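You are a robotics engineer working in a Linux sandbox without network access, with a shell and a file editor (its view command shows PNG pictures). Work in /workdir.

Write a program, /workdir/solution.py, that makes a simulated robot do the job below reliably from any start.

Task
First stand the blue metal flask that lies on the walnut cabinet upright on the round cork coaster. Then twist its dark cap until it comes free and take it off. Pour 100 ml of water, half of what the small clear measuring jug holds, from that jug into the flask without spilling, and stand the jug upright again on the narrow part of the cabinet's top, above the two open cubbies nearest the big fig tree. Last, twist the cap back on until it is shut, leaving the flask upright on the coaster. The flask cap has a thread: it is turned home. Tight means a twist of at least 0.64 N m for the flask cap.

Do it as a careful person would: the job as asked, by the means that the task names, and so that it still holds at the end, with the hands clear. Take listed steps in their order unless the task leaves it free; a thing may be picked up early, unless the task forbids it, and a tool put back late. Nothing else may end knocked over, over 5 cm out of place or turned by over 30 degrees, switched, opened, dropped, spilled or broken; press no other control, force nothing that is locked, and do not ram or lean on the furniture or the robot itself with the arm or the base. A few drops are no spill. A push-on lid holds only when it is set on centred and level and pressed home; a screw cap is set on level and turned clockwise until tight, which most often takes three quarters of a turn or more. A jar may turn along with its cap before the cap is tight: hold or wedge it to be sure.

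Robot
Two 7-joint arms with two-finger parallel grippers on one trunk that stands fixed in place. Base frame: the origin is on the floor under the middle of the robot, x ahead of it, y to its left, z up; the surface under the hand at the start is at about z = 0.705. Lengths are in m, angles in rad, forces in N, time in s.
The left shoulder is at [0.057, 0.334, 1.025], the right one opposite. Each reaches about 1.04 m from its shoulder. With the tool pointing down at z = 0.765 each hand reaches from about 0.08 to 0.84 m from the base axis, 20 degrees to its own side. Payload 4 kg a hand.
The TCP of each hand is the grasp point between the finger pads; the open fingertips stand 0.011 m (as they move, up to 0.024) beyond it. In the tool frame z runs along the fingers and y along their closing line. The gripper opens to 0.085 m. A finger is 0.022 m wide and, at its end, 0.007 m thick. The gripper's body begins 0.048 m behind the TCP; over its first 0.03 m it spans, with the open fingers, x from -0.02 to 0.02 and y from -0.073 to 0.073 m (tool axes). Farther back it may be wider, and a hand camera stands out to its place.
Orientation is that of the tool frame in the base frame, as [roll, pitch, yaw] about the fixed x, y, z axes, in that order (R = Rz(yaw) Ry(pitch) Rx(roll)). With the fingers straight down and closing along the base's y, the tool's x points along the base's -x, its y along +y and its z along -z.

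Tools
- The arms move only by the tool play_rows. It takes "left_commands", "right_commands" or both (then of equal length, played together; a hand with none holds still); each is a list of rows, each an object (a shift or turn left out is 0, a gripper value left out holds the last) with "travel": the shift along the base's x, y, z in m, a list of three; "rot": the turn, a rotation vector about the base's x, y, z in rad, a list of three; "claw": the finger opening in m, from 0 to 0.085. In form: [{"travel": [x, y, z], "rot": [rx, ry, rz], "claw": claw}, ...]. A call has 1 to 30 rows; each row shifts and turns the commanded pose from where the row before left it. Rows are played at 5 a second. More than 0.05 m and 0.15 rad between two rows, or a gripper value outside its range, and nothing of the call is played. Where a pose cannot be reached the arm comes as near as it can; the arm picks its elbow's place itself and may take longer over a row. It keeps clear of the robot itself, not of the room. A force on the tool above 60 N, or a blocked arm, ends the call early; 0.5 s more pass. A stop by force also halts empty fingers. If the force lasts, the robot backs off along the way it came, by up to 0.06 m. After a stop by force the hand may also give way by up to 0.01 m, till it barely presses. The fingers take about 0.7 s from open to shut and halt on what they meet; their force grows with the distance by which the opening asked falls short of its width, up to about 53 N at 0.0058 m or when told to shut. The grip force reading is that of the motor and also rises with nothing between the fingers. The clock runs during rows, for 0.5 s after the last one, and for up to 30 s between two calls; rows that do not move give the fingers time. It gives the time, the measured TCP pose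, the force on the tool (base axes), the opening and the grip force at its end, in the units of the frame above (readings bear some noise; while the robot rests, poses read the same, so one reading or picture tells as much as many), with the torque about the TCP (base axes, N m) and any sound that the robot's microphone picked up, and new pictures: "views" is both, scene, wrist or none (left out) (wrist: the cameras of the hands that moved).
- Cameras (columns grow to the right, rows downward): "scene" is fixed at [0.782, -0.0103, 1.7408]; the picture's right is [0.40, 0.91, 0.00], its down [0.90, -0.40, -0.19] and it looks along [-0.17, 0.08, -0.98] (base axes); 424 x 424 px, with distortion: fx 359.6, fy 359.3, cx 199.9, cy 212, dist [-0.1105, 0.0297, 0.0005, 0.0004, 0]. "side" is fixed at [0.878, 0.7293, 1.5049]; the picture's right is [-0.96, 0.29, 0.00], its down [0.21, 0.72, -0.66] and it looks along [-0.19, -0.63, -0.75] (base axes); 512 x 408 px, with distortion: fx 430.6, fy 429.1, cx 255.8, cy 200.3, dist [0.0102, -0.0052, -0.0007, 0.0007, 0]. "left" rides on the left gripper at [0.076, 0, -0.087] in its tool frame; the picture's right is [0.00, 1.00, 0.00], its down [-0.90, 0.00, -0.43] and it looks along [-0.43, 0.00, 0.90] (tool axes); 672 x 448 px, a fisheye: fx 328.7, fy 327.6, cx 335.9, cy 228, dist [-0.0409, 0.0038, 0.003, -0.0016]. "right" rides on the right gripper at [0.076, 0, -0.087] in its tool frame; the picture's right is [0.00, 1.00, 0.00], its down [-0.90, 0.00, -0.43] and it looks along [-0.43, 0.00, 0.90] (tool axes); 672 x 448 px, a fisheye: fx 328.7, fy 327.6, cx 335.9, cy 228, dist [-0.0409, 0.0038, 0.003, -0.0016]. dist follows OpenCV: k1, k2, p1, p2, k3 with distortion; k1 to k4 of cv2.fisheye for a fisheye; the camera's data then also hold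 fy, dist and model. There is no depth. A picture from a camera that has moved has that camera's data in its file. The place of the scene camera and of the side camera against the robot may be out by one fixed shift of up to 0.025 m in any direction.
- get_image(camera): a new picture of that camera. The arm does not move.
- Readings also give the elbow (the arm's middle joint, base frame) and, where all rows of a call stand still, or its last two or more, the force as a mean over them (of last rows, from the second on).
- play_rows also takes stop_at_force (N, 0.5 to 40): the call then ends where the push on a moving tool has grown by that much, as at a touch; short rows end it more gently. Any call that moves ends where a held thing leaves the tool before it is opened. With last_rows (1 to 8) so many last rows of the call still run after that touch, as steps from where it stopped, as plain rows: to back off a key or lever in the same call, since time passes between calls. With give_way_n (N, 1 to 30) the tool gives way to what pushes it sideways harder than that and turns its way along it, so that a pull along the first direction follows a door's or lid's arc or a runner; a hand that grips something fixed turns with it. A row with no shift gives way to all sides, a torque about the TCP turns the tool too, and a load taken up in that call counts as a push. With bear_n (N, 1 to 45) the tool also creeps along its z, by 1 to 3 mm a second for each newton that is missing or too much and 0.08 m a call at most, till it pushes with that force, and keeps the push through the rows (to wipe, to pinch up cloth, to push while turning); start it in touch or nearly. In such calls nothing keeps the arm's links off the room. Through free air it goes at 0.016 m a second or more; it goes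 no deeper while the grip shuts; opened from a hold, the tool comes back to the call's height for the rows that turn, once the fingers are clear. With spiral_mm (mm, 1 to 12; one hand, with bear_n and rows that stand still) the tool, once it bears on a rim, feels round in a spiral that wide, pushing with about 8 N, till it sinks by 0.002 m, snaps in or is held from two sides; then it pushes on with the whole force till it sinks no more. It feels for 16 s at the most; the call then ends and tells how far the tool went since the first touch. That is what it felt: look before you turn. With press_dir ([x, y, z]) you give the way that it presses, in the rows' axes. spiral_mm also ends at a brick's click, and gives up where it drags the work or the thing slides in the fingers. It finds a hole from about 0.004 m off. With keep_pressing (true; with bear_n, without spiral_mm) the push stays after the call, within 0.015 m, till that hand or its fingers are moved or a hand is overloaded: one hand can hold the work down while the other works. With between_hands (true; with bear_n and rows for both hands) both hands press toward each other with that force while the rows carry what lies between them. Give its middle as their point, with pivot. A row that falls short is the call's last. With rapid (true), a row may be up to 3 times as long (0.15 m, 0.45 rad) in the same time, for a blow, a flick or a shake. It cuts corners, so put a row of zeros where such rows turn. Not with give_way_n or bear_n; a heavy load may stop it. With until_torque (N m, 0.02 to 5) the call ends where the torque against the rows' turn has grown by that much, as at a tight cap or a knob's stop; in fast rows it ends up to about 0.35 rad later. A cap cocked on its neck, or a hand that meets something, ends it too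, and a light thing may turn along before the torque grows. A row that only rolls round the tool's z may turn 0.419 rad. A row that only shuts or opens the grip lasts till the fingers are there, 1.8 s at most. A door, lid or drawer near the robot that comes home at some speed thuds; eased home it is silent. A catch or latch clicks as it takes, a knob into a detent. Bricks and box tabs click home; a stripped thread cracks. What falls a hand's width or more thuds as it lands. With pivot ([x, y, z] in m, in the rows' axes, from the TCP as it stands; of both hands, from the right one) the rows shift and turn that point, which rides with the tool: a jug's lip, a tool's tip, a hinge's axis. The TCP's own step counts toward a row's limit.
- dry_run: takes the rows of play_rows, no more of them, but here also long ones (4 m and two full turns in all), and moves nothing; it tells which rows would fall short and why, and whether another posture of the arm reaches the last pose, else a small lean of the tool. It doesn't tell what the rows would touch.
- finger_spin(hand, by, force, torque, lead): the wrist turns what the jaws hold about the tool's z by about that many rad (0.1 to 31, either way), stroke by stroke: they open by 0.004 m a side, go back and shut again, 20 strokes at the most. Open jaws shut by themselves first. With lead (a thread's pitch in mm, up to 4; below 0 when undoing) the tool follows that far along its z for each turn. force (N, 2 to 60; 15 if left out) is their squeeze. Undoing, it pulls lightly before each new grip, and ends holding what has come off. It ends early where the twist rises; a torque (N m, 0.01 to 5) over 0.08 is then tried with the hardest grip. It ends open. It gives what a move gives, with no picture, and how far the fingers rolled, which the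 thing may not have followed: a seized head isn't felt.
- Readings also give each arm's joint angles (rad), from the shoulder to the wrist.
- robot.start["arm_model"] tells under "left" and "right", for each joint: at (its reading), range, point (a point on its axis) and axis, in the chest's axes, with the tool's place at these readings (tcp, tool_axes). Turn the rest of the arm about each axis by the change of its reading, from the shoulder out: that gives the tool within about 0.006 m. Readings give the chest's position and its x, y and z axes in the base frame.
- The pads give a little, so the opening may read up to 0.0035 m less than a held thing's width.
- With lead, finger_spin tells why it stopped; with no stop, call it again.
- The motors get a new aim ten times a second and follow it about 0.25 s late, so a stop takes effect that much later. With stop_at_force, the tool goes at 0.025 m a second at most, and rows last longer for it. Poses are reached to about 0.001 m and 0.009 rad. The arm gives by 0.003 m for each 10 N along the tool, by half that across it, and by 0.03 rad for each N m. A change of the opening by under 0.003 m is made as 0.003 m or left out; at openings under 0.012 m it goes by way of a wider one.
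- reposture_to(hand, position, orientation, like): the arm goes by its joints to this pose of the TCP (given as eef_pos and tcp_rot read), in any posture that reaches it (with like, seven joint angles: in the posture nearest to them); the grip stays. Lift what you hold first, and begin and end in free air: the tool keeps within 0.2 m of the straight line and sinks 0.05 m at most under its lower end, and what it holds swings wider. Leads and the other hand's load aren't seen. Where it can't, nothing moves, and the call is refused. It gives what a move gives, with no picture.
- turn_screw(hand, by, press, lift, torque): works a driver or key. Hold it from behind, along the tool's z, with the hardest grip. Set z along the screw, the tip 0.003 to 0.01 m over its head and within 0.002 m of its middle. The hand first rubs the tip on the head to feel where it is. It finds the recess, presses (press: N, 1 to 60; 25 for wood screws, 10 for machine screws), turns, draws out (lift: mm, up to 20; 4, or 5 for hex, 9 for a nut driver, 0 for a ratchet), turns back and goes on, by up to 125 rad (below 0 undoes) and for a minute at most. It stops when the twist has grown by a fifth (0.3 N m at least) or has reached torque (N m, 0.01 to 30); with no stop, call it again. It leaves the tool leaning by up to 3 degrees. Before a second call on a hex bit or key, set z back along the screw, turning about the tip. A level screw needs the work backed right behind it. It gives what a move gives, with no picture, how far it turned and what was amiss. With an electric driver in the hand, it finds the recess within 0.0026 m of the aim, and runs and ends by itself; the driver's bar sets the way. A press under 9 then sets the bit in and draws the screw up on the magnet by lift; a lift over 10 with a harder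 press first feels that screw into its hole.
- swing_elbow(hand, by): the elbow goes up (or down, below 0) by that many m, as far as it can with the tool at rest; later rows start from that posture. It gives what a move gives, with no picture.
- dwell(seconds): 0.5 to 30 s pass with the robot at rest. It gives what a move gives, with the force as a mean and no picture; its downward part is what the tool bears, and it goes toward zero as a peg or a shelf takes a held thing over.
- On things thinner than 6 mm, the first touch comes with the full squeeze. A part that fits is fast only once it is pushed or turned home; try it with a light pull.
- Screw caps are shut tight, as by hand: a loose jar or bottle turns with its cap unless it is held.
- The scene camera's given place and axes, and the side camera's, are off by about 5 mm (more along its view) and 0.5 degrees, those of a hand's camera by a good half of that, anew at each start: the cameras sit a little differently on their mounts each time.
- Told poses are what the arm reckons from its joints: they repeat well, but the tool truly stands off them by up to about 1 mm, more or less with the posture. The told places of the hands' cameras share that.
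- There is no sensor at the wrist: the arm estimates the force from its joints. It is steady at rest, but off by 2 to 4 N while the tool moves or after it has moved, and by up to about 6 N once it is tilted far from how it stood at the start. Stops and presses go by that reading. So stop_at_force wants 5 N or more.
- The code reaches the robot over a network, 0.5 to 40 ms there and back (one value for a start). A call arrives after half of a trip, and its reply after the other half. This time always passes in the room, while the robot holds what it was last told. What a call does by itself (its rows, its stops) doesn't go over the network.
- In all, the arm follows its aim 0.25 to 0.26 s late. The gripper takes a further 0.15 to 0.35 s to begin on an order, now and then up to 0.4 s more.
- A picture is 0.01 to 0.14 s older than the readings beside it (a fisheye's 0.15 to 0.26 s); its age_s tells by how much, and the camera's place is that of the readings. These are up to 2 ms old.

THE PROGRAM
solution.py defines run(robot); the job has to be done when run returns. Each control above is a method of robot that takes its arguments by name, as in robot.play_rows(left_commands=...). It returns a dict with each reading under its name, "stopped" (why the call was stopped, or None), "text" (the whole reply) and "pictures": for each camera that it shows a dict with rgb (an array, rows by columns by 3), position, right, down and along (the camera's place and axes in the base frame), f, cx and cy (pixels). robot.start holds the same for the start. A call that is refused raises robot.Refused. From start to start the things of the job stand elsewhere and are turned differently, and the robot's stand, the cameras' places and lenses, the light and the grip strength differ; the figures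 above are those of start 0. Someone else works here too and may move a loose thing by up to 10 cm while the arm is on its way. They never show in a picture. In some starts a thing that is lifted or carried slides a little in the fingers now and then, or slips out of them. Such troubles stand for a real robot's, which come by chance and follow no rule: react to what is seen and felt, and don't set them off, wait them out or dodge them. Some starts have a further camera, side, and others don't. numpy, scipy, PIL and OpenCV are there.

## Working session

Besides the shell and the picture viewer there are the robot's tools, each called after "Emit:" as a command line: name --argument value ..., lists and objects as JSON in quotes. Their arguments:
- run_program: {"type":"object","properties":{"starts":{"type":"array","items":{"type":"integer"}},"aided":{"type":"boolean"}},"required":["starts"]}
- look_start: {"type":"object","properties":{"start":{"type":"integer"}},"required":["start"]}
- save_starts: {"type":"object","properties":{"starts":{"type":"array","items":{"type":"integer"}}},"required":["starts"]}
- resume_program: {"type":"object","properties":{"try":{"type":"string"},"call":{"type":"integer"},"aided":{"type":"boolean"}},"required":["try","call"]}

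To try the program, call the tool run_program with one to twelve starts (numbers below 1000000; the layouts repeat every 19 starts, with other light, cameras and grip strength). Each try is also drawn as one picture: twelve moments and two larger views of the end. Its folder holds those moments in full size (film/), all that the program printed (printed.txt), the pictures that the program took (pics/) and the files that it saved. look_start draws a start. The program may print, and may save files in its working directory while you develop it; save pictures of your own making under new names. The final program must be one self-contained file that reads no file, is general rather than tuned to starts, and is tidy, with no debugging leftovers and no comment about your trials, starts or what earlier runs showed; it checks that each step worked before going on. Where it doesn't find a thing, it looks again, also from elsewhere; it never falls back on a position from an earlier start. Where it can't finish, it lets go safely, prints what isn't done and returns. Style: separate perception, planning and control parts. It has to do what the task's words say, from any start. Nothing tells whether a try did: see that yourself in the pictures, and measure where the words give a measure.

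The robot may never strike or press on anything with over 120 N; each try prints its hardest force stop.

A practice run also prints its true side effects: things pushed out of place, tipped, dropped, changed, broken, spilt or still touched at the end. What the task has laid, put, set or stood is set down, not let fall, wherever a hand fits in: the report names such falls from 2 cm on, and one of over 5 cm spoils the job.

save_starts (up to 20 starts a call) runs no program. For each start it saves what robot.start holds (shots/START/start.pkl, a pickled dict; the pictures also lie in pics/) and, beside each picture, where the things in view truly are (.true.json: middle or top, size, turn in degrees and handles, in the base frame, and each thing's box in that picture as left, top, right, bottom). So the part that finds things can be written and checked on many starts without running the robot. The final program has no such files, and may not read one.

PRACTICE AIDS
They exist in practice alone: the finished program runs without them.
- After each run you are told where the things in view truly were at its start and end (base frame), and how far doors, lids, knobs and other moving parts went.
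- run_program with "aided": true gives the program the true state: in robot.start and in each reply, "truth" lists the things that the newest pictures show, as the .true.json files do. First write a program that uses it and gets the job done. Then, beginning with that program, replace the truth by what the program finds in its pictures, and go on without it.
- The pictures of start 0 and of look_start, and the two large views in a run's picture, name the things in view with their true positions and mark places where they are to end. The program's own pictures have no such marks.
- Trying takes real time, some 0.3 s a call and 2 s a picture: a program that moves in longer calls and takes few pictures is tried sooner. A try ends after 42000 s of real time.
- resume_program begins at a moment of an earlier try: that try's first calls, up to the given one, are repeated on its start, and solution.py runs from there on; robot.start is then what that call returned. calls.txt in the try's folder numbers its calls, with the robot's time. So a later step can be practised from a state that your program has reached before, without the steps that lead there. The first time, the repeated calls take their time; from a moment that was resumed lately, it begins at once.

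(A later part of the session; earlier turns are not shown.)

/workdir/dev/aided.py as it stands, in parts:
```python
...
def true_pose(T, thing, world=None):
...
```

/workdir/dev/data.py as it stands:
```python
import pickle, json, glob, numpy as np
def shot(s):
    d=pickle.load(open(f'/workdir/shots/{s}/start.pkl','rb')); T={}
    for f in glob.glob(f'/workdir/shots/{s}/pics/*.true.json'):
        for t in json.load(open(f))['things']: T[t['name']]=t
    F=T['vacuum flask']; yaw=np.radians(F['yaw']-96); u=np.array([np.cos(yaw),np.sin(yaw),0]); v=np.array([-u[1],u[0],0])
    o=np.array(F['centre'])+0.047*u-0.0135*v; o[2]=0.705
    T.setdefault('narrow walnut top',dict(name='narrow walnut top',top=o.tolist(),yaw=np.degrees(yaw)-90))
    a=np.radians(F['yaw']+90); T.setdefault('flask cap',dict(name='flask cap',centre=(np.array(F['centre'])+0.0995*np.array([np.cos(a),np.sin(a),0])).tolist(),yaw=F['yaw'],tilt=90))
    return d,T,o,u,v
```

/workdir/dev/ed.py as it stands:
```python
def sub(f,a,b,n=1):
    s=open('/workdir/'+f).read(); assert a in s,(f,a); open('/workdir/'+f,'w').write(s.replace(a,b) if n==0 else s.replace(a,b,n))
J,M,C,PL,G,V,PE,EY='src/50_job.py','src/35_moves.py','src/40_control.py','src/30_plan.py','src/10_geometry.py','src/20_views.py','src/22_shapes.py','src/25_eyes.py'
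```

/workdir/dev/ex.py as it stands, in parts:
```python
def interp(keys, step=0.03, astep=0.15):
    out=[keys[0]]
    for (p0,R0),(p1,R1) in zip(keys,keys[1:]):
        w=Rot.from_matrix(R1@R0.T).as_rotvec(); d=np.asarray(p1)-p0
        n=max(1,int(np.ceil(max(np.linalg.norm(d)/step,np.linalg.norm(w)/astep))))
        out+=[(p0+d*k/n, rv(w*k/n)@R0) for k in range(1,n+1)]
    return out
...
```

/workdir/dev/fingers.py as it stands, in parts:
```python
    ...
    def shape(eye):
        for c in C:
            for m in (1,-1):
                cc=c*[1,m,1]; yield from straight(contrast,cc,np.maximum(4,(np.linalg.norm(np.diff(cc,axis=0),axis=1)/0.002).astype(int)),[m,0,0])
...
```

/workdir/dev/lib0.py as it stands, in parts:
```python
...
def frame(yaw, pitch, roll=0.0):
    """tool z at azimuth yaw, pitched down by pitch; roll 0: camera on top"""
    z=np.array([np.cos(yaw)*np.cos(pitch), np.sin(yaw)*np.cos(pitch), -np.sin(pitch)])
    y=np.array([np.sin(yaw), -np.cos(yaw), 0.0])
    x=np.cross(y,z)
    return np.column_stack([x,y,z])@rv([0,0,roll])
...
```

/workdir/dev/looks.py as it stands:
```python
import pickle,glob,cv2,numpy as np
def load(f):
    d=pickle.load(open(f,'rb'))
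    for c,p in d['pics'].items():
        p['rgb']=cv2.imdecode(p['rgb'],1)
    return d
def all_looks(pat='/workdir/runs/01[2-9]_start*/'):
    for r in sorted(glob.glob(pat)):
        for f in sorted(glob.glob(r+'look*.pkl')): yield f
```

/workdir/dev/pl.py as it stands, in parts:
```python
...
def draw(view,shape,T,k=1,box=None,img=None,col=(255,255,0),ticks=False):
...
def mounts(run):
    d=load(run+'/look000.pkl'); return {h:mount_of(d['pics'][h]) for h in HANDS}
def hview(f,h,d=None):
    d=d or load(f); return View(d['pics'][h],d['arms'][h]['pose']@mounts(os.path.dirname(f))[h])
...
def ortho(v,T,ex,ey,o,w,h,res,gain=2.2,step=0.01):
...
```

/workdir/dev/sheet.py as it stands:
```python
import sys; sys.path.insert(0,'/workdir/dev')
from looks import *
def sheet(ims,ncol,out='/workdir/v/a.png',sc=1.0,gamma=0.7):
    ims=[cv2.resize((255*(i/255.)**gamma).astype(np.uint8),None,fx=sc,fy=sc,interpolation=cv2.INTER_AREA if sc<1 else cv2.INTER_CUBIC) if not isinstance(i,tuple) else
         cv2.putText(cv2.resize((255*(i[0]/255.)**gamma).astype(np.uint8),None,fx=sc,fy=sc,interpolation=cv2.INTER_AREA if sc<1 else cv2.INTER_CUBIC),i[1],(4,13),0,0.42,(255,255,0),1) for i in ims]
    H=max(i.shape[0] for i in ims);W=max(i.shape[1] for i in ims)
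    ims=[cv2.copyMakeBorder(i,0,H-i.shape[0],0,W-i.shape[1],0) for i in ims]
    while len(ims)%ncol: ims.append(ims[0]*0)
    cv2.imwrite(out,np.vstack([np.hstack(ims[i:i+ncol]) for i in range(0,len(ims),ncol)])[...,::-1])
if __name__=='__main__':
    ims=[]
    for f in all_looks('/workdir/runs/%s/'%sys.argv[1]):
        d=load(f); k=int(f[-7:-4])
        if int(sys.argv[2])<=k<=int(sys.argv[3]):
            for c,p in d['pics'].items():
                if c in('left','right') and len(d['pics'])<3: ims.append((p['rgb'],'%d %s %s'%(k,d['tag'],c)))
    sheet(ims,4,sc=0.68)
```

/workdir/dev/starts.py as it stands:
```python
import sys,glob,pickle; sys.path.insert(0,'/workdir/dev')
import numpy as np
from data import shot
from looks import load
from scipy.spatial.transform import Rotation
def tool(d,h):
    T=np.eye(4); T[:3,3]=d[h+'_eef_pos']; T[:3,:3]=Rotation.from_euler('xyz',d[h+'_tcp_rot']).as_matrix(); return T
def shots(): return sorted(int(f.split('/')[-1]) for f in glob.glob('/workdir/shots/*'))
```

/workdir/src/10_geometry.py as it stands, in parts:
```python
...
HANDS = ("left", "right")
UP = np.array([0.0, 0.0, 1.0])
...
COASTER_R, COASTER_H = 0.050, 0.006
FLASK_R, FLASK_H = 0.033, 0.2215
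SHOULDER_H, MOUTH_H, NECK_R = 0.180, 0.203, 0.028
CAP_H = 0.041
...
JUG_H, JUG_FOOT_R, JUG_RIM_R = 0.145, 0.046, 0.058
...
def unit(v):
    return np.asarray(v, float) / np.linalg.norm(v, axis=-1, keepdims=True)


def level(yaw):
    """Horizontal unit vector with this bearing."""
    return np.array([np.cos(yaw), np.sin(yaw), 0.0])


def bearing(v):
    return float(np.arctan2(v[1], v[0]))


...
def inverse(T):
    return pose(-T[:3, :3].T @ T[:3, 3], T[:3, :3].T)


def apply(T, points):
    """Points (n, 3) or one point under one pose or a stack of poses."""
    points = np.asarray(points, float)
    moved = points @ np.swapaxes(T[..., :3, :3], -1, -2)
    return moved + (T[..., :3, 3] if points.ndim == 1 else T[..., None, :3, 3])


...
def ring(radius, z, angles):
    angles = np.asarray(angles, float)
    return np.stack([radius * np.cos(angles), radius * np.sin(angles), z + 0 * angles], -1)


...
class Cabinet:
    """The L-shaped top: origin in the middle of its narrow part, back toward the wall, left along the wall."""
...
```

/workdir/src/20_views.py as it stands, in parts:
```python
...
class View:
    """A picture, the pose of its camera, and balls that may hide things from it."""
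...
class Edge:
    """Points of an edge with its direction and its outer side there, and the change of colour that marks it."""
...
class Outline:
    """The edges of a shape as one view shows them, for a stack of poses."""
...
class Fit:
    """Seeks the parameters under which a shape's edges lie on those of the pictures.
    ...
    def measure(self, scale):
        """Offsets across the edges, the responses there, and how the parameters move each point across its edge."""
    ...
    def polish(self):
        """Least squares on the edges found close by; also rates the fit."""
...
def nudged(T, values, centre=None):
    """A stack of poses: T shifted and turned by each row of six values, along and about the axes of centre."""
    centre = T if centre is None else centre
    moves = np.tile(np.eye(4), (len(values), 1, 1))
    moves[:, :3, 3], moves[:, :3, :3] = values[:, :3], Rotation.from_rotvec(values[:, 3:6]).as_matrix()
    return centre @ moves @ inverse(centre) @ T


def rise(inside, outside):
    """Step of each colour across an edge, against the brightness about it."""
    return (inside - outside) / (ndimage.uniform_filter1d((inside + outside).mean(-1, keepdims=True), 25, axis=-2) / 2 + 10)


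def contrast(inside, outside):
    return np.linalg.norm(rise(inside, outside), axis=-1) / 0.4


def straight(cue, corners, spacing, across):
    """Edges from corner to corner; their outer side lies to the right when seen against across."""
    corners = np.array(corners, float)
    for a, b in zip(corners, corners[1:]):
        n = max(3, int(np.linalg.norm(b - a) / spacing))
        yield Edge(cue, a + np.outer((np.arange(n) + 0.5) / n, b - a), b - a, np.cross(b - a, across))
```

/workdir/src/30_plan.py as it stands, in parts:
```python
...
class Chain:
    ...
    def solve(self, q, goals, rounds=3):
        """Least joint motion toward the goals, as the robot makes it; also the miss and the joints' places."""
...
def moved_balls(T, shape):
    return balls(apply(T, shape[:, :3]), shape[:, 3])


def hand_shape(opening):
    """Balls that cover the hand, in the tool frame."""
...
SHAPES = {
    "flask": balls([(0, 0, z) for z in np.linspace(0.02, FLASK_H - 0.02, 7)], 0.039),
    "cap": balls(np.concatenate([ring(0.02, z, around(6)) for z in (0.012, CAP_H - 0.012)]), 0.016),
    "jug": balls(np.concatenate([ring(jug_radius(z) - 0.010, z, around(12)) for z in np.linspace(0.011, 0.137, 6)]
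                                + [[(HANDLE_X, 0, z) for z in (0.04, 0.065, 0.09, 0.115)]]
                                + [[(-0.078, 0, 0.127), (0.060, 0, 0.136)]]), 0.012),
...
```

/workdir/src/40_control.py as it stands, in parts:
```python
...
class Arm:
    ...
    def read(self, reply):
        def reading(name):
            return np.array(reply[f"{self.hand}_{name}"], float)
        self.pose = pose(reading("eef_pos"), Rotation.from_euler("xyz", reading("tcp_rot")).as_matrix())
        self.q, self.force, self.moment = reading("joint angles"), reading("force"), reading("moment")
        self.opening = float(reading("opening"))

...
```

View /workdir/v/a.png

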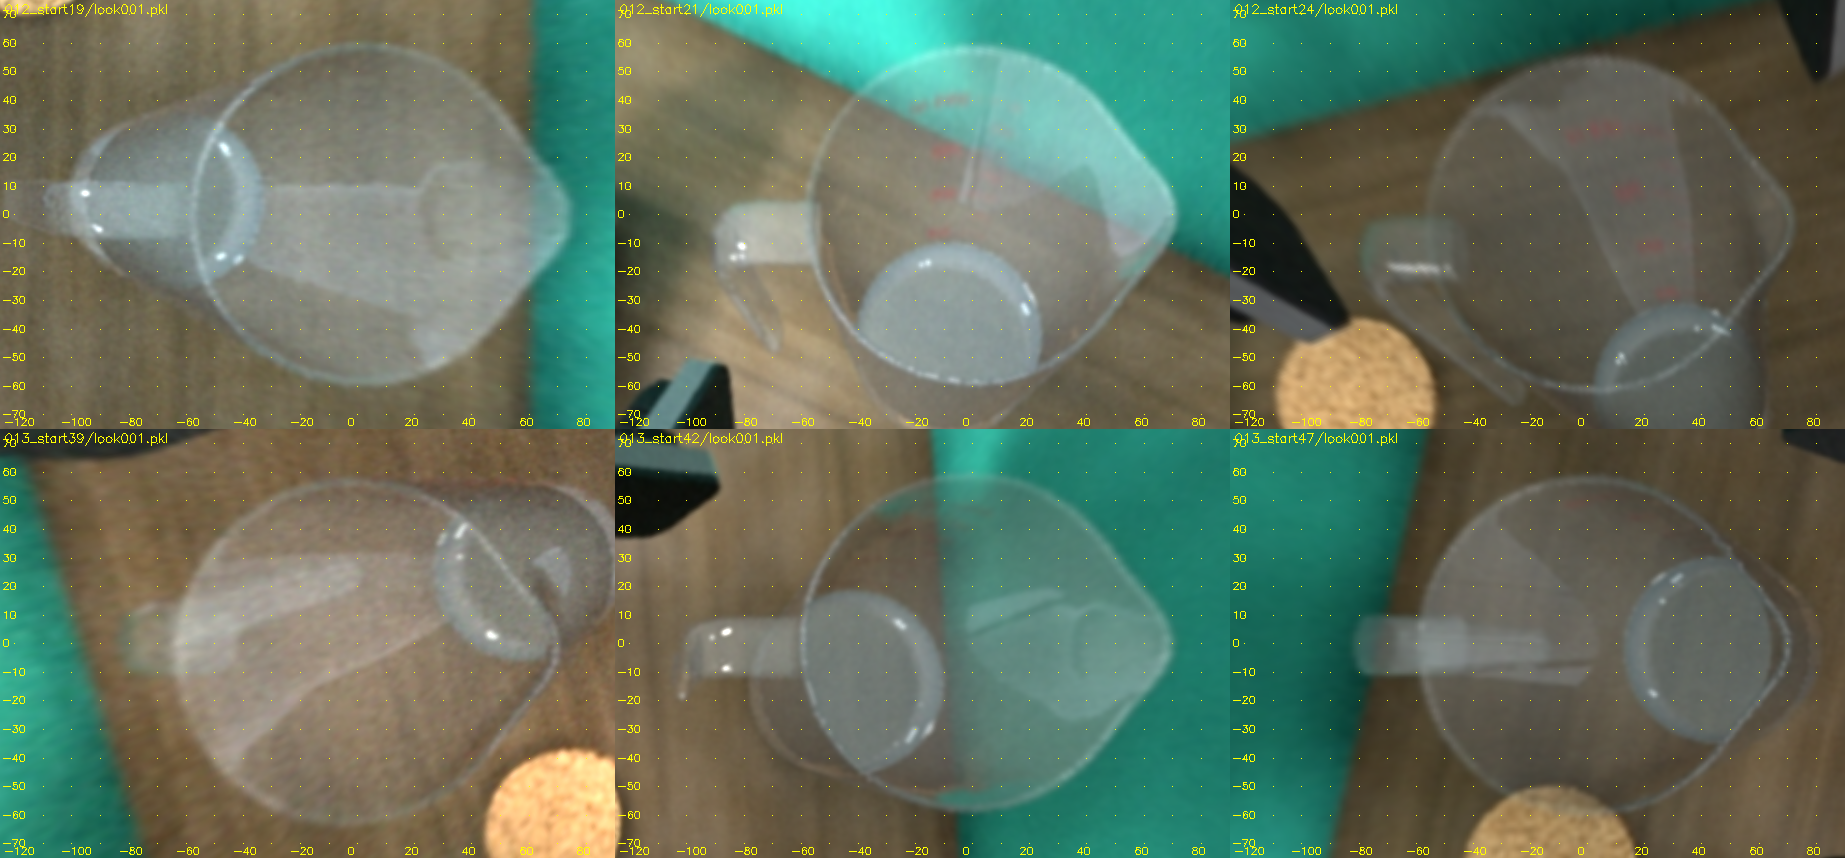

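```bash
cd /workdir/dev && python3 - <<'E'
from pl import *
ims=[]
for f,h in [('012_start19/look014','right'),('012_start21/look014','right'),('013_start50/look016','left'),('013_start53/look006','right'),('013_start53/look005','left'),('013_start56/look013','right')]:
    f='/workdir/runs/'+f+'.pkl'; d=load(f); v=hview(f,h,d); J=true_pose(d['truth'],'jug'); e=apply(inverse(J),v.place[:3,3]); print(e)
    ims.append((ortho(v,J,[1,0,0],[0,0,1],[0,0,0],(-.125,.09),(-.03,.185),.00035),f[14:]))
sheet(ims,3,gamma=1)
E
```

```text
[-0.0942  0.1575  0.2217]
[-0.0951 -0.1573  0.2294]
[-0.0939 -0.1522  0.2214]
[-0.2328  0.2617  0.1796]
[-0.0765  0.3331  0.2791]
[-0.0946  0.1544  0.2212]
```

View /workdir/v/a.png

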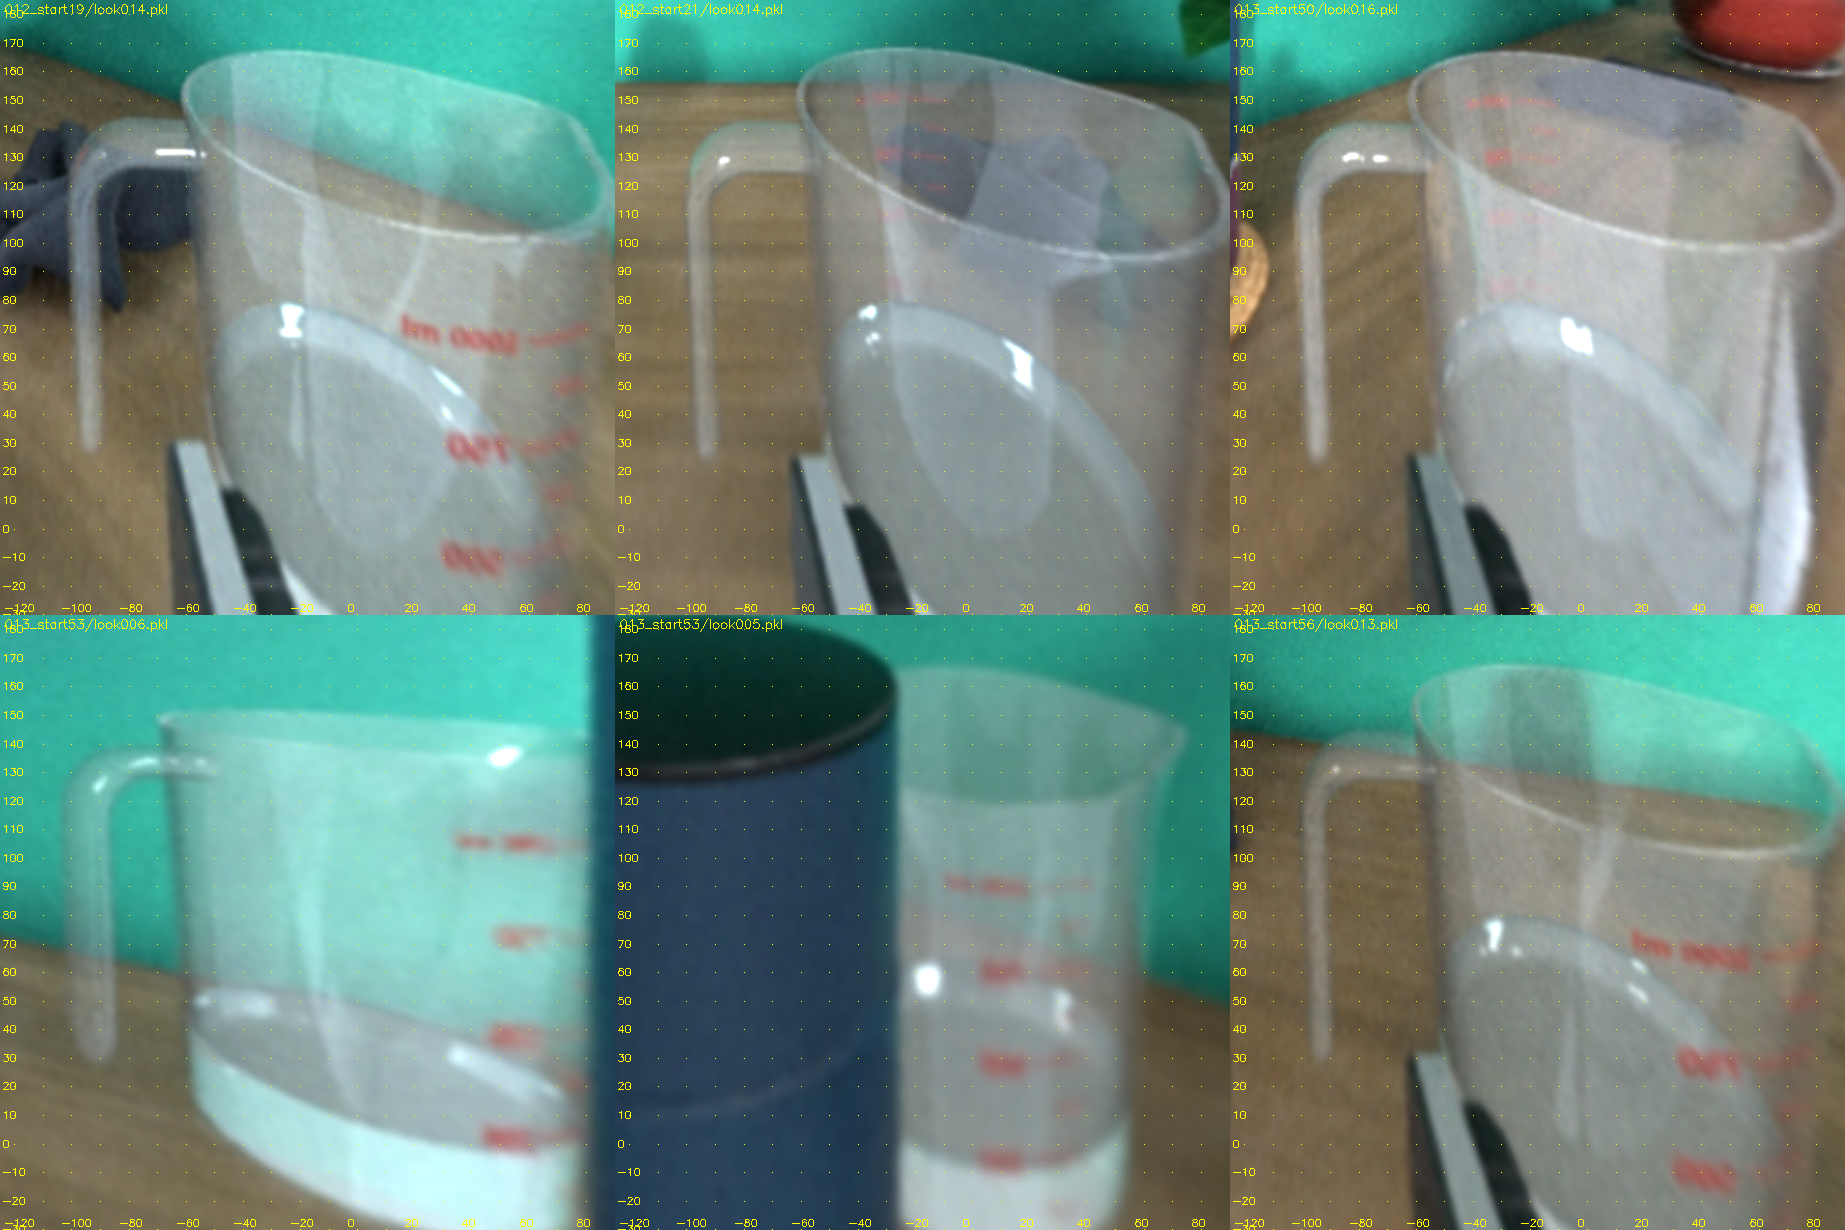

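```bash
cd /workdir/dev && python3 - <<'E'
from pl import *
ims=[]
for f,h in [('013_start53/look005','left'),('013_start53/look006','right'),('013_start53/look009','right'),('013_start53/look017','left'),('013_start53/look026','left'),('012_start19/look016','left'),('012_start19/look002','left')]:
    f='/workdir/runs/'+f+'.pkl'; d=load(f); v=hview(f,h,d); J=true_pose(d['truth'],'flask'); e=apply(inverse(J),v.place[:3,3]); print(d['tag'],e)
    ims.append((ortho(v,J,level(bearing(e)+np.pi/2),[0,0,1],[0,0,0],(-.045,.045),(-.04,.26),.00035),f[14:]))
sheet(ims,7,gamma=1)
E
```

```text
locate flask [-0.1203  0.0889  0.2731]
locate flask [-0.1426 -0.0815  0.1736]
locate flask [-0.1372 -0.0798  0.1748]
locate flask [-0.0467  0.1412  0.4182]
locate flask [-0.0166  0.105   0.3707]
locate flask [-0.101   0.318   0.3677]
locate flask [-0.1229 -0.0014  0.2937]
```

View /workdir/v/a.png

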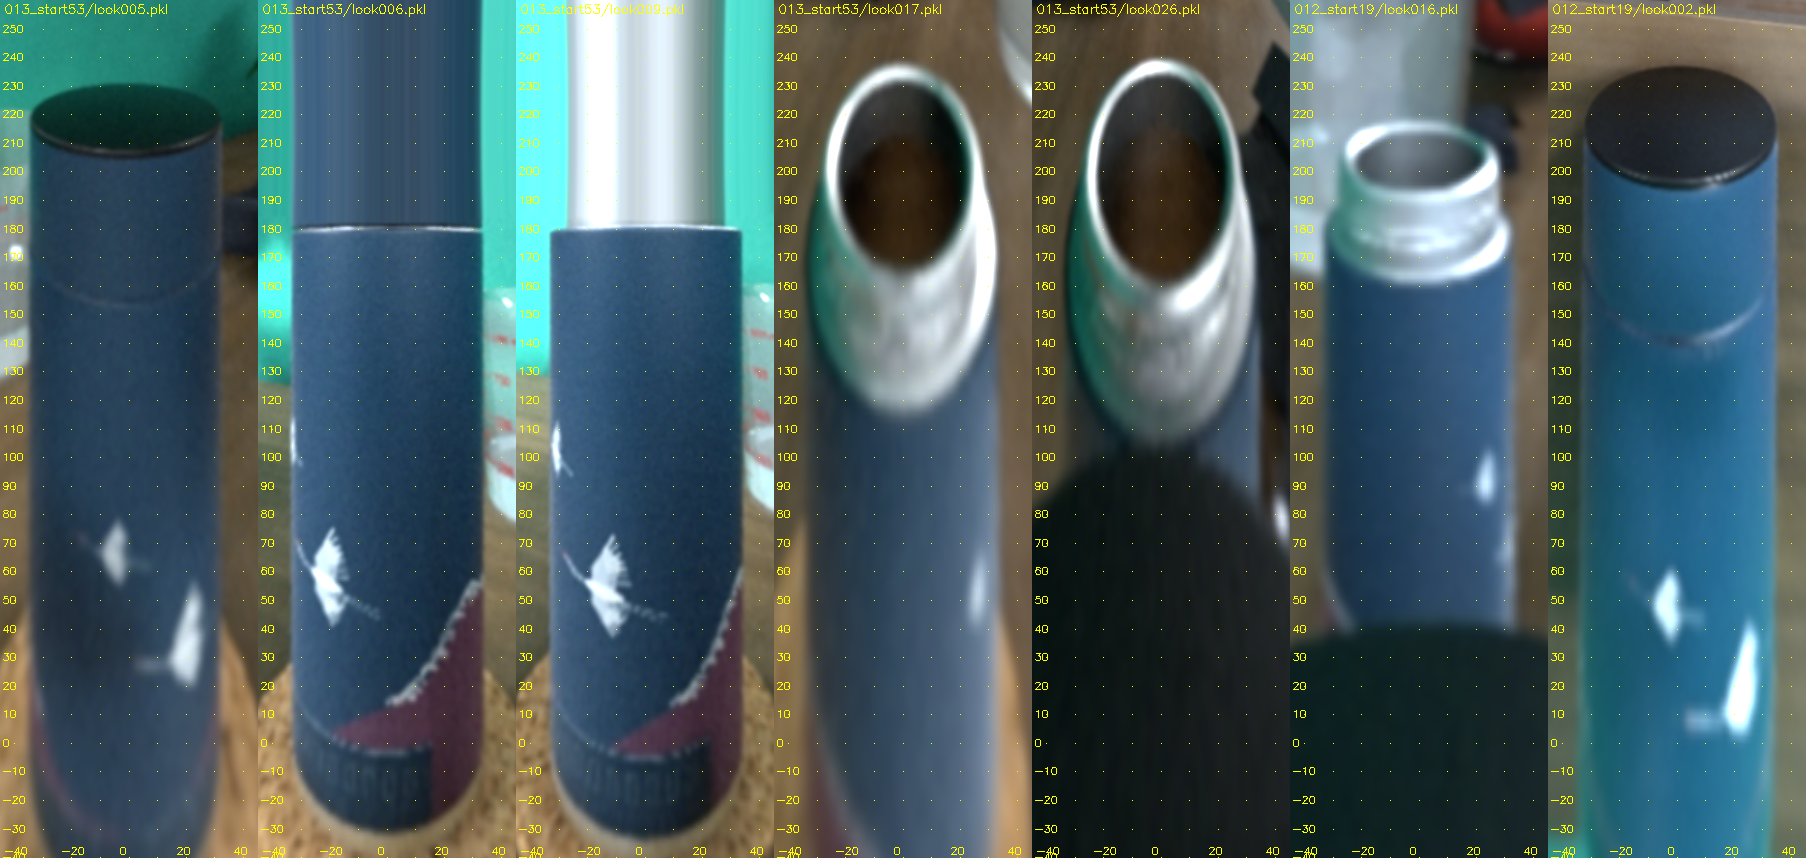

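```bash
cd /workdir
cat > src/22_shapes.py <<'E'
# ----------------------------------------------------------------------------------------------
# Perception: colours, and the edges that each thing shows to eyes (n, 3) in its own frame
# ----------------------------------------------------------------------------------------------

def shares(rgb):
    """Each colour's share of the brightness: red, green, blue."""
    return np.moveaxis((rgb + 3) / (rgb.sum(-1, keepdims=True) + 9), -1, 0)


def is_blue(rgb):
    red, green, blue = shares(rgb)
    return (blue - red > 0.10) & (blue > green)


def is_warm(rgb):
    red, green, blue = shares(rgb)
    return (red - blue > 0.025) & (red > green - 0.01)


def is_pale(rgb):
    return np.ptp(shares(rgb), axis=0) < 0.10


def bluer(inside, outside):
    return contrast(inside, outside) * np.clip(0.2 + (shares(inside)[2] - shares(outside)[2]) / 0.05, 0, 1)


def warmer(inside, outside):
    (r0, _, b0), (r1, _, b1) = shares(inside), shares(outside)
    return contrast(inside, outside) * np.clip((r0 - b0 - r1 + b1) / 0.05, 0, 1)


def brighter(inside, outside):
    return np.maximum(rise(inside, outside).mean(-1), 0) / 0.3


def darker(inside, outside):
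    return np.maximum(-rise(inside, outside).min(-1), 0) / 0.3


def cork(inside, outside):
    return np.maximum(rise(inside, outside)[..., 0], 0) / 0.4 * is_warm(inside)


def hazier(inside, outside):
    """Clear plastic and water lift the weakest colour of what lies behind them."""
    weakest = (rgb.min(-1, keepdims=True) for rgb in (inside, outside))
    return np.maximum(rise(*weakest)[..., 0], 0) / 0.12


def clearer(inside, outside):
    return hazier(outside, inside)


def fractions(n):
    return (np.arange(n) + 0.5) / n


def straight(cue, corners, spacing, across):
    """Edges from corner to corner; their outer side lies to the right when seen against across."""
    corners = np.array(corners, float)
    for a, b in zip(corners, corners[1:]):
        n = max(3, int(np.linalg.norm(b - a) / spacing))
        yield Edge(cue, a + np.outer(fractions(n), b - a), b - a, np.cross(b - a, across))


class Cone:
    """An upright round body as seen from eyes: its two flanks, and the near and far arcs of its cross sections."""

    def __init__(self, eyes, foot_radius, flare=0.0):
        self.radius, self.flare, self.height = foot_radius, flare, eyes[:, 2:]
        self.toward = np.arctan2(eyes[:, 1:2], eyes[:, :1])
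        self.facing = (foot_radius + flare * self.height) / np.hypot(eyes[:, :1], eyes[:, 1:2])
        self.half = np.arccos(np.clip(self.facing, -0.99, 0.99))

    def flanks(self, cue, low, high, n):
        z = low + (high - low) * fractions(n)
        for side in (1, -1):
            out = ring(1, 0, self.toward + side * self.half + 0 * z)
            yield Edge(cue, (self.radius + self.flare * z)[:, None] * out + z[:, None] * UP, UP + self.flare * out, out,
                       np.abs(self.facing) < 0.95)

    def arc(self, cue, z, n, far=False, end=0, radius=None, visible=True):
        """With end = 1 or -1 the arc bounds the body above or below; else its outer side is away from the axis."""
        angles = self.toward + far * np.pi + (np.pi - self.half if far else self.half) * (2 * fractions(n) - 1)
        out = ring(1, 0, angles)
        return Edge(cue, ring(radius or self.radius + self.flare * z, z, angles), np.cross(UP, out),
                    end * UP + 0.05 * out if end else out, visible)


# One half of the open gripper as its camera sees it, in mm in the tool frame.
FINGER_LINES = [[(10.9, 0.6, -50.2), (11.2, 7.8, -48.5), (11.2, 14.9, -48.5)],
                [(17.0, 21.1, -58.3), (16.4, 30.1, -47.7)], [(-10.8, 42.6, -23.4), (-10.4, 42.6, 10.9)],
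                [(-11.2, 42.7, 10.9), (6.0, 42.1, 10.8)], [(10.1, 42.6, 9.5), (10.1, 49.7, 10.2)],
                [(7.2, 56.0, 0.3), (7.2, 56.1, -21.7)], [(7.0, 62.9, -31.2), (7.4, 68.6, -32.9)],
                [(11.9, 74.2, -40.5), (11.8, 71.6, -61.3)], [(11.5, 43.8, 7.6), (11.6, 43.8, -24.4)]]


def finger_edges(eyes):
    for line, side in itertools.product(FINGER_LINES, (1, -1)):
        yield from straight(contrast, np.array(line) * [1e-3, side * 1e-3, 1e-3], 0.002, (side, 0, 0))


def cabinet_edges(eyes):
    """In the frame whose x points to the wall and whose y runs left along it."""
    d, l = Cabinet.HALF_DEPTH, Cabinet.HALF_LENGTH
    yield from straight(warmer, [(d, -l - 0.2, 0), (d, l, 0), (-d, l, 0), (-d, -l, 0), (-d - 0.3, -l, 0)], 0.012, UP)


def coaster_edges(eyes):
    """The origin is the middle of its upper face."""
    cone = Cone(eyes, COASTER_R)
    yield cone.arc(cork, 0.0, 24, far=True)
    yield cone.arc(cork, -SH["coaster_near"], 24)


def cap_edges(eyes, base=0.0):
    cone, top = Cone(eyes, FLASK_R), base + CAP_H - SH["cap_edge"]
    above = cone.height > top
    yield from cone.flanks(bluer, base + 0.003, top - 0.003, 6)
    yield cone.arc(darker, top, 24, far=True, end=1, visible=above)
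    yield cone.arc(darker, top - SH["cap_band"], 20, visible=above)
    yield cone.arc(contrast, top, 12, end=1, visible=~above)
    if not base:
        yield cone.arc(bluer, 0.0, 14, end=-1)


def flask_edges(eyes, capped):
    cone = Cone(eyes, FLASK_R)
    yield from cone.flanks(bluer, 0.01, SHOULDER_H - 0.003, 24)
    yield cone.arc(bluer, SH["foot"], 14, end=-1, visible=cone.height > 0)
    if capped:
        yield from cap_edges(eyes, FLASK_H - CAP_H)
    else:
        above = cone.height > MOUTH_H + 0.03
        yield cone.arc(bluer, SH["shoulder"], 16, end=1)
        yield cone.arc(darker, SH["mouth"], 14, radius=SH["bore"], visible=above)
        yield cone.arc(darker, SH["mouth"], 14, far=True, radius=SH["bore"], visible=above)
        yield cone.arc(brighter, SH["mouth"], 14, far=True, end=1, radius=SH["neck"], visible=above)


def jug_edges(eyes, water, up):
    """water: the height of its surface on the jug's axis; up: the vertical in the jug's frame."""
    wall = Cone(eyes, SH["foot_r"], SH["flare"])
    yield from wall.flanks(hazier, 0.01, JUG_H - 0.025, 14)
    yield wall.arc(hazier, SH["floor"], 18, end=-1, radius=SH["floor_r"], visible=wall.height > 0)

    angles = np.linspace(0, 2 * np.pi, 721)
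    hull = np.where((SH["lip"] - 0.012) * np.cos(angles)[:, None] + 0.012 > SH["rim_r"],
                    ring(0.012, SH["rim_z"], angles) + [SH["lip"] - 0.012, 0, 0], ring(SH["rim_r"], SH["rim_z"], angles))
    lengths = np.cumsum([0, *np.linalg.norm(np.diff(hull, axis=0), axis=1)])
    *rim, normals = (np.interp(fractions(64) * lengths[-1], lengths, column) for column in (*hull.T, angles))
    yield Edge(hazier, np.stack(rim, -1), ring(1, 0, normals + np.pi / 2), ring(1, 0, normals))

    bend = np.linspace(0.2, np.pi / 2, 5)
    path = np.concatenate([[(x, 0, SH["arm_z"]) for x in (-0.063, -0.068, -0.073)],
                           np.stack([SH["bar_x"] + SH["bend"] * (1 - np.sin(bend)), 0 * bend, SH["arm_z"] - SH["bend"] * (1 - np.cos(bend))], 1),
                           np.linspace((SH["bar_x"], 0, 0.106), (SH["end_x"], 0, 0.036), 12)])
    along = unit(np.gradient(path, axis=0))
    half_axes = np.stack([SH["thick"] * np.cross(along, [0, 1, 0]), 0 * along + [0, SH["wide"], 0]])
    out = unit(np.cross(along, eyes[:, None] - path))
    offset = np.einsum("enk,knj->enj", unit(np.einsum("enj,knj->enk", out, half_axes)), half_axes)
    for side in (1, -1):
        yield Edge(hazier, path + side * offset, along, side * out)

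    for far, cue in ((True, hazier), (False, clearer)):
        edge = Cone(eyes, SH["water_r"], SH["flare"]).arc(cue, water[:, None], 22, far, radius=SH["water_r"] + SH["flare"] * 0.025)
        edge.points = edge.points - (edge.points[..., :2] @ (up[:, :2] / up[:, 2:])[..., None]) * UP
        edge.visible = (up[:, 2:] > 0.95) & (wall.height > 0.06) & (far | (np.abs(wall.facing) < 0.6))
        yield edge


SH = dict(coaster_near=0.003, cap_edge=0.001, cap_band=0.002, foot=0.002, shoulder=0.18, mouth=0.203, bore=0.023, neck=0.0265,
          foot_r=0.047, flare=0.075, floor=0.003, floor_r=0.045, lip=0.073, rim_r=0.060, rim_z=0.145, arm_z=0.134, bar_x=-0.0965, end_x=-0.095,
          bend=0.02, thick=0.0045, wide=0.01, water_r=0.045)
E
python3 - <<'E'
import sys; sys.path.insert(0,'dev')
from ed import *
s=open(V).read(); open(V,'w').write(s[:s.index('\n\ndef straight')])
E
cat > dev/shp.py <<'E'
from pl import *
def blocks(d,thing):
    B=[]
    for h,a in d['arms'].items():
        B.append(moved_balls(a['pose'],hand_shape(a['opening'])))
        if a['grip'] and a['grip'][0]!=thing and a['grip'][0]=='cap': B.append(moved_balls(a['pose']@inverse(a['grip'][1]),SHAPES['cap']))
    if thing not in('flask','cap'): B.append(moved_balls(true_pose(d['truth'],'flask'),SHAPES['flask']))
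    return np.concatenate(B)
def bview(f,h,d,thing): return View(d['pics'][h],d['arms'][h]['pose']@mounts(os.path.dirname(f))[h],blocks(d,thing))
def jugmodel(J,w=0.03):
    def model(x):
        P=nudged(J,x); return (lambda e:jug_edges(e,w+x[:,6],P[:,2,:3])),P
    return model
def capped(d):
    T=d['truth']; return 'flask cap' not in T or np.linalg.norm(np.array(T['flask cap']['centre'])-T['vacuum flask']['centre'])<0.108
if __name__=='__main__':
  ims=[]
  for f in all_looks():
    d=load(f)
    if d['tag']=='locate jug' and len(d['pics'])==1:
        h=list(d['pics'])[0]; v=bview(f,h,d,'jug'); J=true_pose(d['truth'],'jug'); t=time.time()
        F=Fit([v],jugmodel(J),[.006,.006,.001,.003,.003,.08,.006]); print(f[14:],(F.values*[1e3,1e3,1e3,57,57,57,1e3]).round(1),'%.2f %d %.2fs'%(F.score,F.count,time.time()-t))
        ims.append((draw(v,F.model(F.values[None])[0],F.pose,2,(600,560)),f[14:]))
  sheet(ims[:6],3)
E
cd dev && python3 shp.py
```

```text
012_start19/look001.pkl [ 0.1  0.5  1.6  0.1  0.  -0.6 -2.4] 0.53 194 0.04s
012_start19/look012.pkl [-0.5  0.  -0.4 -0.   0.1  0.  -5.4] 0.46 183 0.05s
012_start19/look014.pkl [ 0.4 -0.7  1.3 -0.1 -0.2 -1.2 -4. ] 0.52 173 0.05s
012_start19/look020.pkl [-0.2 -1.   0.9 -0.1 -0.1 -1.   0.6] 0.47 174 0.05s
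012_start21/look001.pkl [ 0.5 -0.1 -0.6 -0.1  0.  -0.6 -6.6] 0.48 194 0.04s
012_start21/look002.pkl [-0.2 -0.1  0.3  0.1 -0.1  1.3 -2.4] 0.53 173 0.04s
012_start21/look014.pkl [ 0.1  0.2  0.2  0.  -0.1  0.8 -3.5] 0.51 172 0.04s
012_start21/look020.pkl [-0.7 -0.6  0.6  0.1 -0.   0.6 -2.6] 0.49 177 0.05s
012_start24/look001.pkl [ 1.5 -2.8 -0.9 -0.1 -0.  -0.5 -5.7] 0.55 194 0.04s
012_start24/look012.pkl [ 0.9 -0.3  0.3  0.  -0.1  1.1 -3. ] 0.52 171 0.10s
012_start24/look018.pkl [ 1.6 -2.   1.   0.  -0.  -1.3 -0.6] 0.47 179 0.09s
013_start39/look001.pkl [ 0.3 -1.4  1.9  0.1  0.   0.7 -0.4] 0.52 194 0.04s
013_start42/look001.pkl [-0.8  0.7 -0.9 -0.   0.1 -0.2 -4.2] 0.51 194 0.05s
013_start42/look002.pkl [-0.6  0.8  0.6  0.   0.1 -0.2 -4.9] 0.48 182 0.05s
013_start42/look019.pkl [ 0.5  1.   0.1 -0.  -0.1 -0.7 -4. ] 0.49 167 0.04s
013_start42/look025.pkl [ 1.2  3.9  1.6 -0.  -0.1 -0.1 -0.2] 0.45 176 0.04s
013_start47/look001.pkl [ 0.3 -0.9 -0.1 -0.  -0.1  0.5 -6.3] 0.49 194 0.05s
013_start48/look001.pkl [ 0.6 -2.7 -1.1 -0.  -0.1  0.2 -4.7] 0.51 194 0.04s
013_start50/look001.pkl [-1.4 -0.7  0.3  0.  -0.   0.1 -4.5] 0.49 194 0.05s
013_start50/look016.pkl [-1.1  0.3  0.5  0.  -0.2  1.2 -3. ] 0.54 171 0.09s
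013_start50/look022.pkl [-0.7 -1.6  2.3  0.1 -0.1  1.5 -2.6] 0.50 177 0.05s
013_start51/look001.pkl [ 0.2 -0.3  1.   0.   0.   0.5 -4.3] 0.47 194 0.05s
013_start53/look001.pkl [ 1.   1.8 -0.3  0.   0.1  0.1 -4.9] 0.48 194 0.04s
013_start53/look013.pkl [ 1.4 -0.1 -0.5 -0.   0.   0.7 -0.6] 0.50 111 0.04s
013_start53/look015.pkl [-0.9 -0.1  0.2 -0.1 -0.  -0.6 -2.9] 0.49 171 0.04s
013_start53/look021.pkl [ 0.8  2.5  0.9  0.  -0.   0.4 -0.9] 0.51 176 0.05s
013_start56/look001.pkl [ 2.1  0.   1.   0.  -0.   1.2 -3.9] 0.50 194 0.04s
013_start56/look013.pkl [ 0.  -0.8  1.7 -0.1 -0.1 -0.3 -3.8] 0.51 168 0.05s
014_start24/look001.pkl [ 2.4 -1.7 -0.5 -0.1 -0.  -0.3 -5.8] 0.53 194 0.04s
014_start24/look002.pkl [ 1.4 -0.5  0.1  0.  -0.1  1.  -3. ] 0.52 171 0.05s
014_start43/look001.pkl [-1.  -1.6  1.6 -0.   0.  -0.3 -4.9] 0.53 194 0.04s
014_start43/look002.pkl [-0.2 -1.   0.8  0.  -0.1  0.2 -3.8] 0.53 167 0.04s
014_start56/look001.pkl [ 1.8  0.3  0.3  0.  -0.   0.6 -4.6] 0.50 194 0.04s
014_start56/look002.pkl [ 1.1  0.1  0.3 -0.  -0.1 -0.2 -4.1] 0.51 167 0.04s
```

View /workdir/v/a.png

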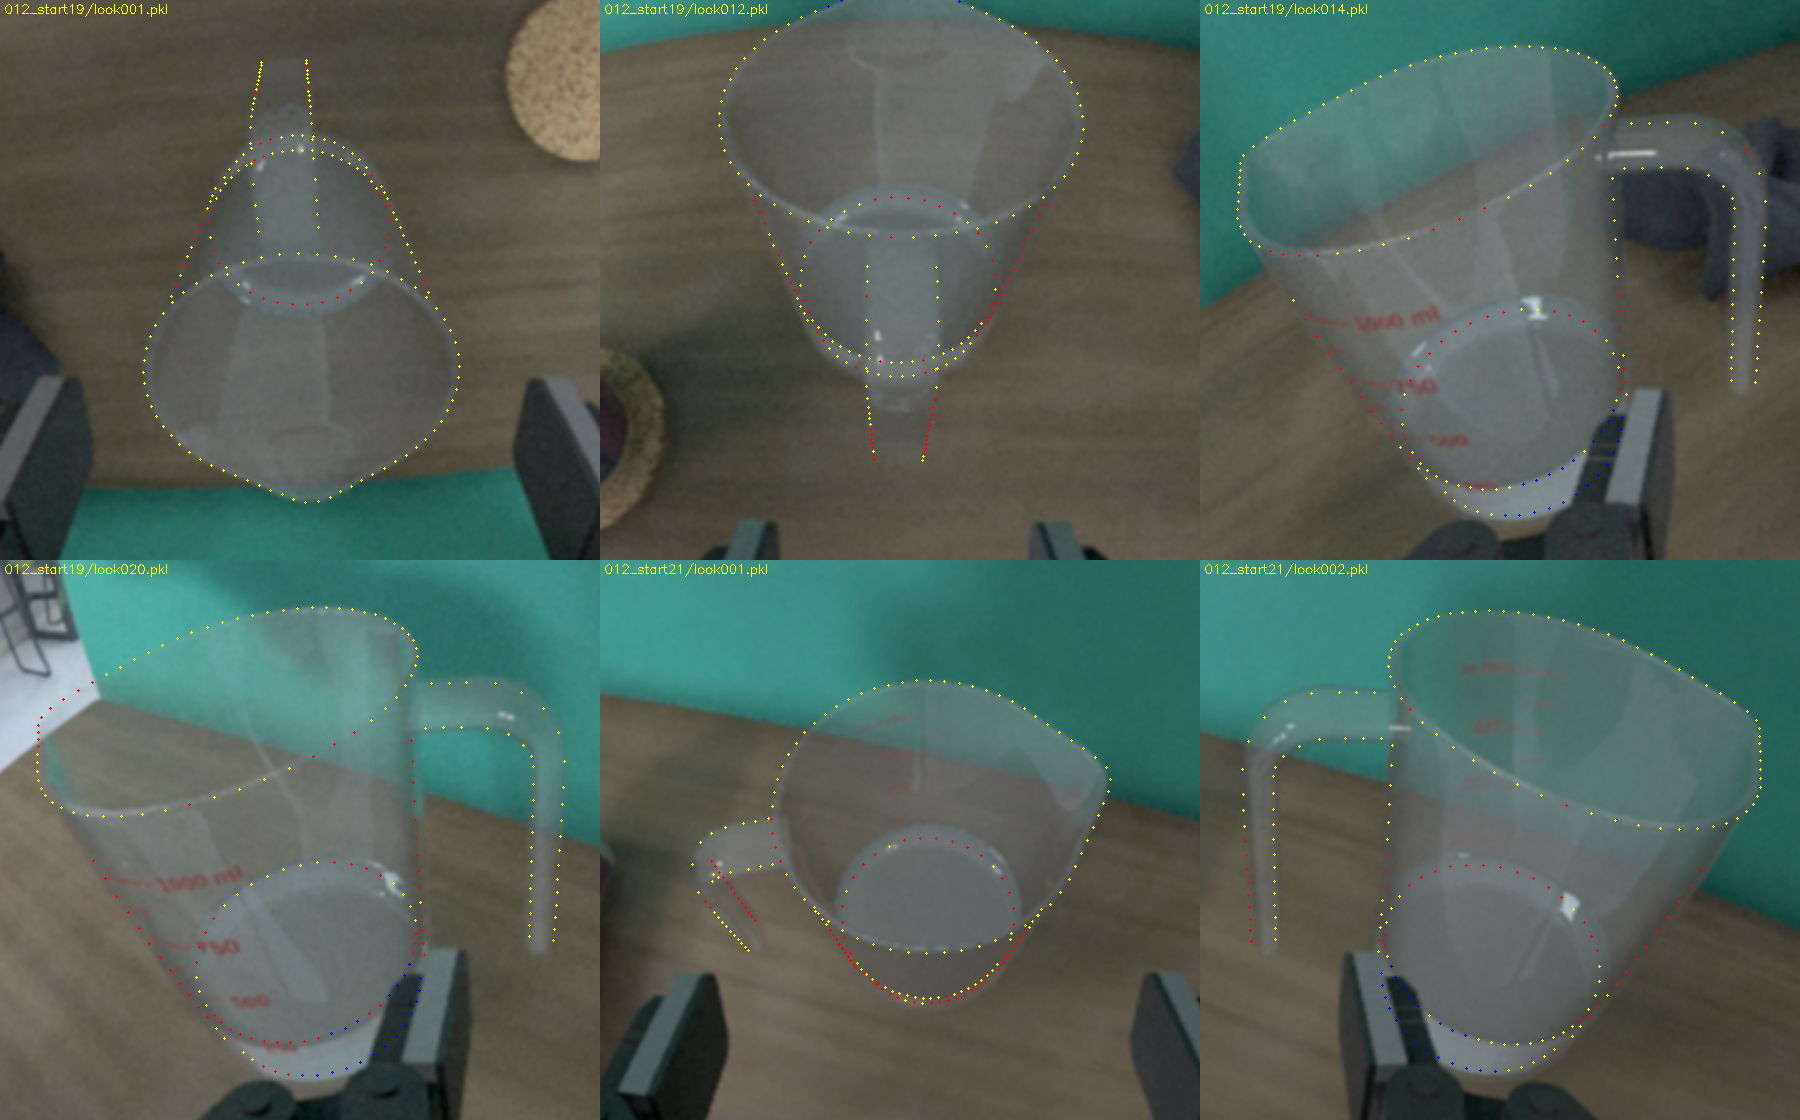

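```bash
cd /workdir/dev && cat > tune.py <<'E'
from shp import *
def tune(cases,keys,rounds=3):
    """cases: (view, model, spreads); Gauss-Newton on shape measures with the poses eliminated"""
    for it in range(rounds):
        H=np.eye(len(keys))*1.0; g=np.zeros(len(keys)); sc=[]
        for v,model,sp in cases:
            F=Fit([v],model,sp); sc.append(F.score); F.polish(); off,r,S=F.measure(0.)
            if len(S)!=len(F.found): continue
            x=F.x*F.spreads; sh,P=model(x[None]); o=Outline(v,sh,P); K=[]
            for k in keys:
                SH[k]+=1e-4; o2=Outline(v,model(x[None])[0],P); SH[k]-=1e-4; K.append(((o2.pixels[0]-o.pixels[0])*o.normals[0]).sum(1)[o.shown[0]]*10)
            K=np.array(K).T; pk=np.maximum(r-0.6*r.max(1,keepdims=True),0); fd=pk@off/(pk.sum(1)+1e-9); w=np.tanh(r.max(1))**2/(1+(fd/1.5)**2)
            A=S.T@(w[:,None]*S)+2*np.eye(S.shape[1]); B=S.T@(w[:,None]*K)
            H+=K.T@(w[:,None]*K)-B.T@np.linalg.solve(A,B); g+=K.T@(w*fd)-B.T@np.linalg.solve(A,S.T@(w*fd)-2*F.x)
        st=np.linalg.solve(H,g)
        for k,s in zip(keys,st): SH[k]+=s*1e-3
        print('%.3f'%np.mean(sc),{k:round(float(SH[k]),4) for k in keys})
if __name__=='__main__':
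  SH['water_r']=0.048; cases=[]
  for f in all_looks():
    d=load(f)
    if d['tag']=='start': continue
    for h in d['pics']:
        if h in HANDS and not any(a['grip'] and a['grip'][0]=='jug' for a in d['arms'].values()):
            v=bview(f,h,d,'jug'); J=true_pose(d['truth'],'jug')
            if np.linalg.norm(J[:3,3]-v.place[:3,3])<0.42 and Fit([v],jugmodel(J),[.002,.002,.001,.003,.003,.02,.004],()).count>140: cases.append((v,jugmodel(J),[.002,.002,.001,.003,.003,.02,.004]))
  print(len(cases))
  tune(cases,['foot_r','floor','floor_r','lip','rim_r','rim_z','arm_z','bar_x','end_x','bend','thick','wide','water_r'],6)
  ims=[]
  for v,m,sp in cases[::len(cases)//6][:6]:
      F=Fit([v],m,sp); ims.append((draw(v,F.model(F.values[None])[0],F.pose,2,(600,560)),str((F.values*1000).round(1))))
  sheet(ims,3)
E
time python3 tune.py
```

```text
77Traceback (most recent call last):
  File "/workdir/dev/tune.py", line 28, in <module>
    tune(cases,['foot_r','floor','floor_r','lip','rim_r','rim_z','arm_z','bar_x','end_x','bend','thick','wide','water_r'],6)
    ~~~~^^^^^^^^^^^^^^^^^^^^^^^^^^^^^^^^^^^^^^^^^^^^^^^^^^^^^^^^^^^^^^^^^^^^^^^^^^^^^^^^^^^^^^^^^^^^^^^^^^^^^^^^^^^^^^^^^^^^
  File "/workdir/dev/tune.py", line 8, in tune
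    if len(S)!=len(F.found): continue
                   ^^^^^^^
AttributeError: 'Fit' object has no attribute 'found'. Did you mean: 'count'?

real	0m6.544s
user	0m8.641s
sys	0m0.400s
```

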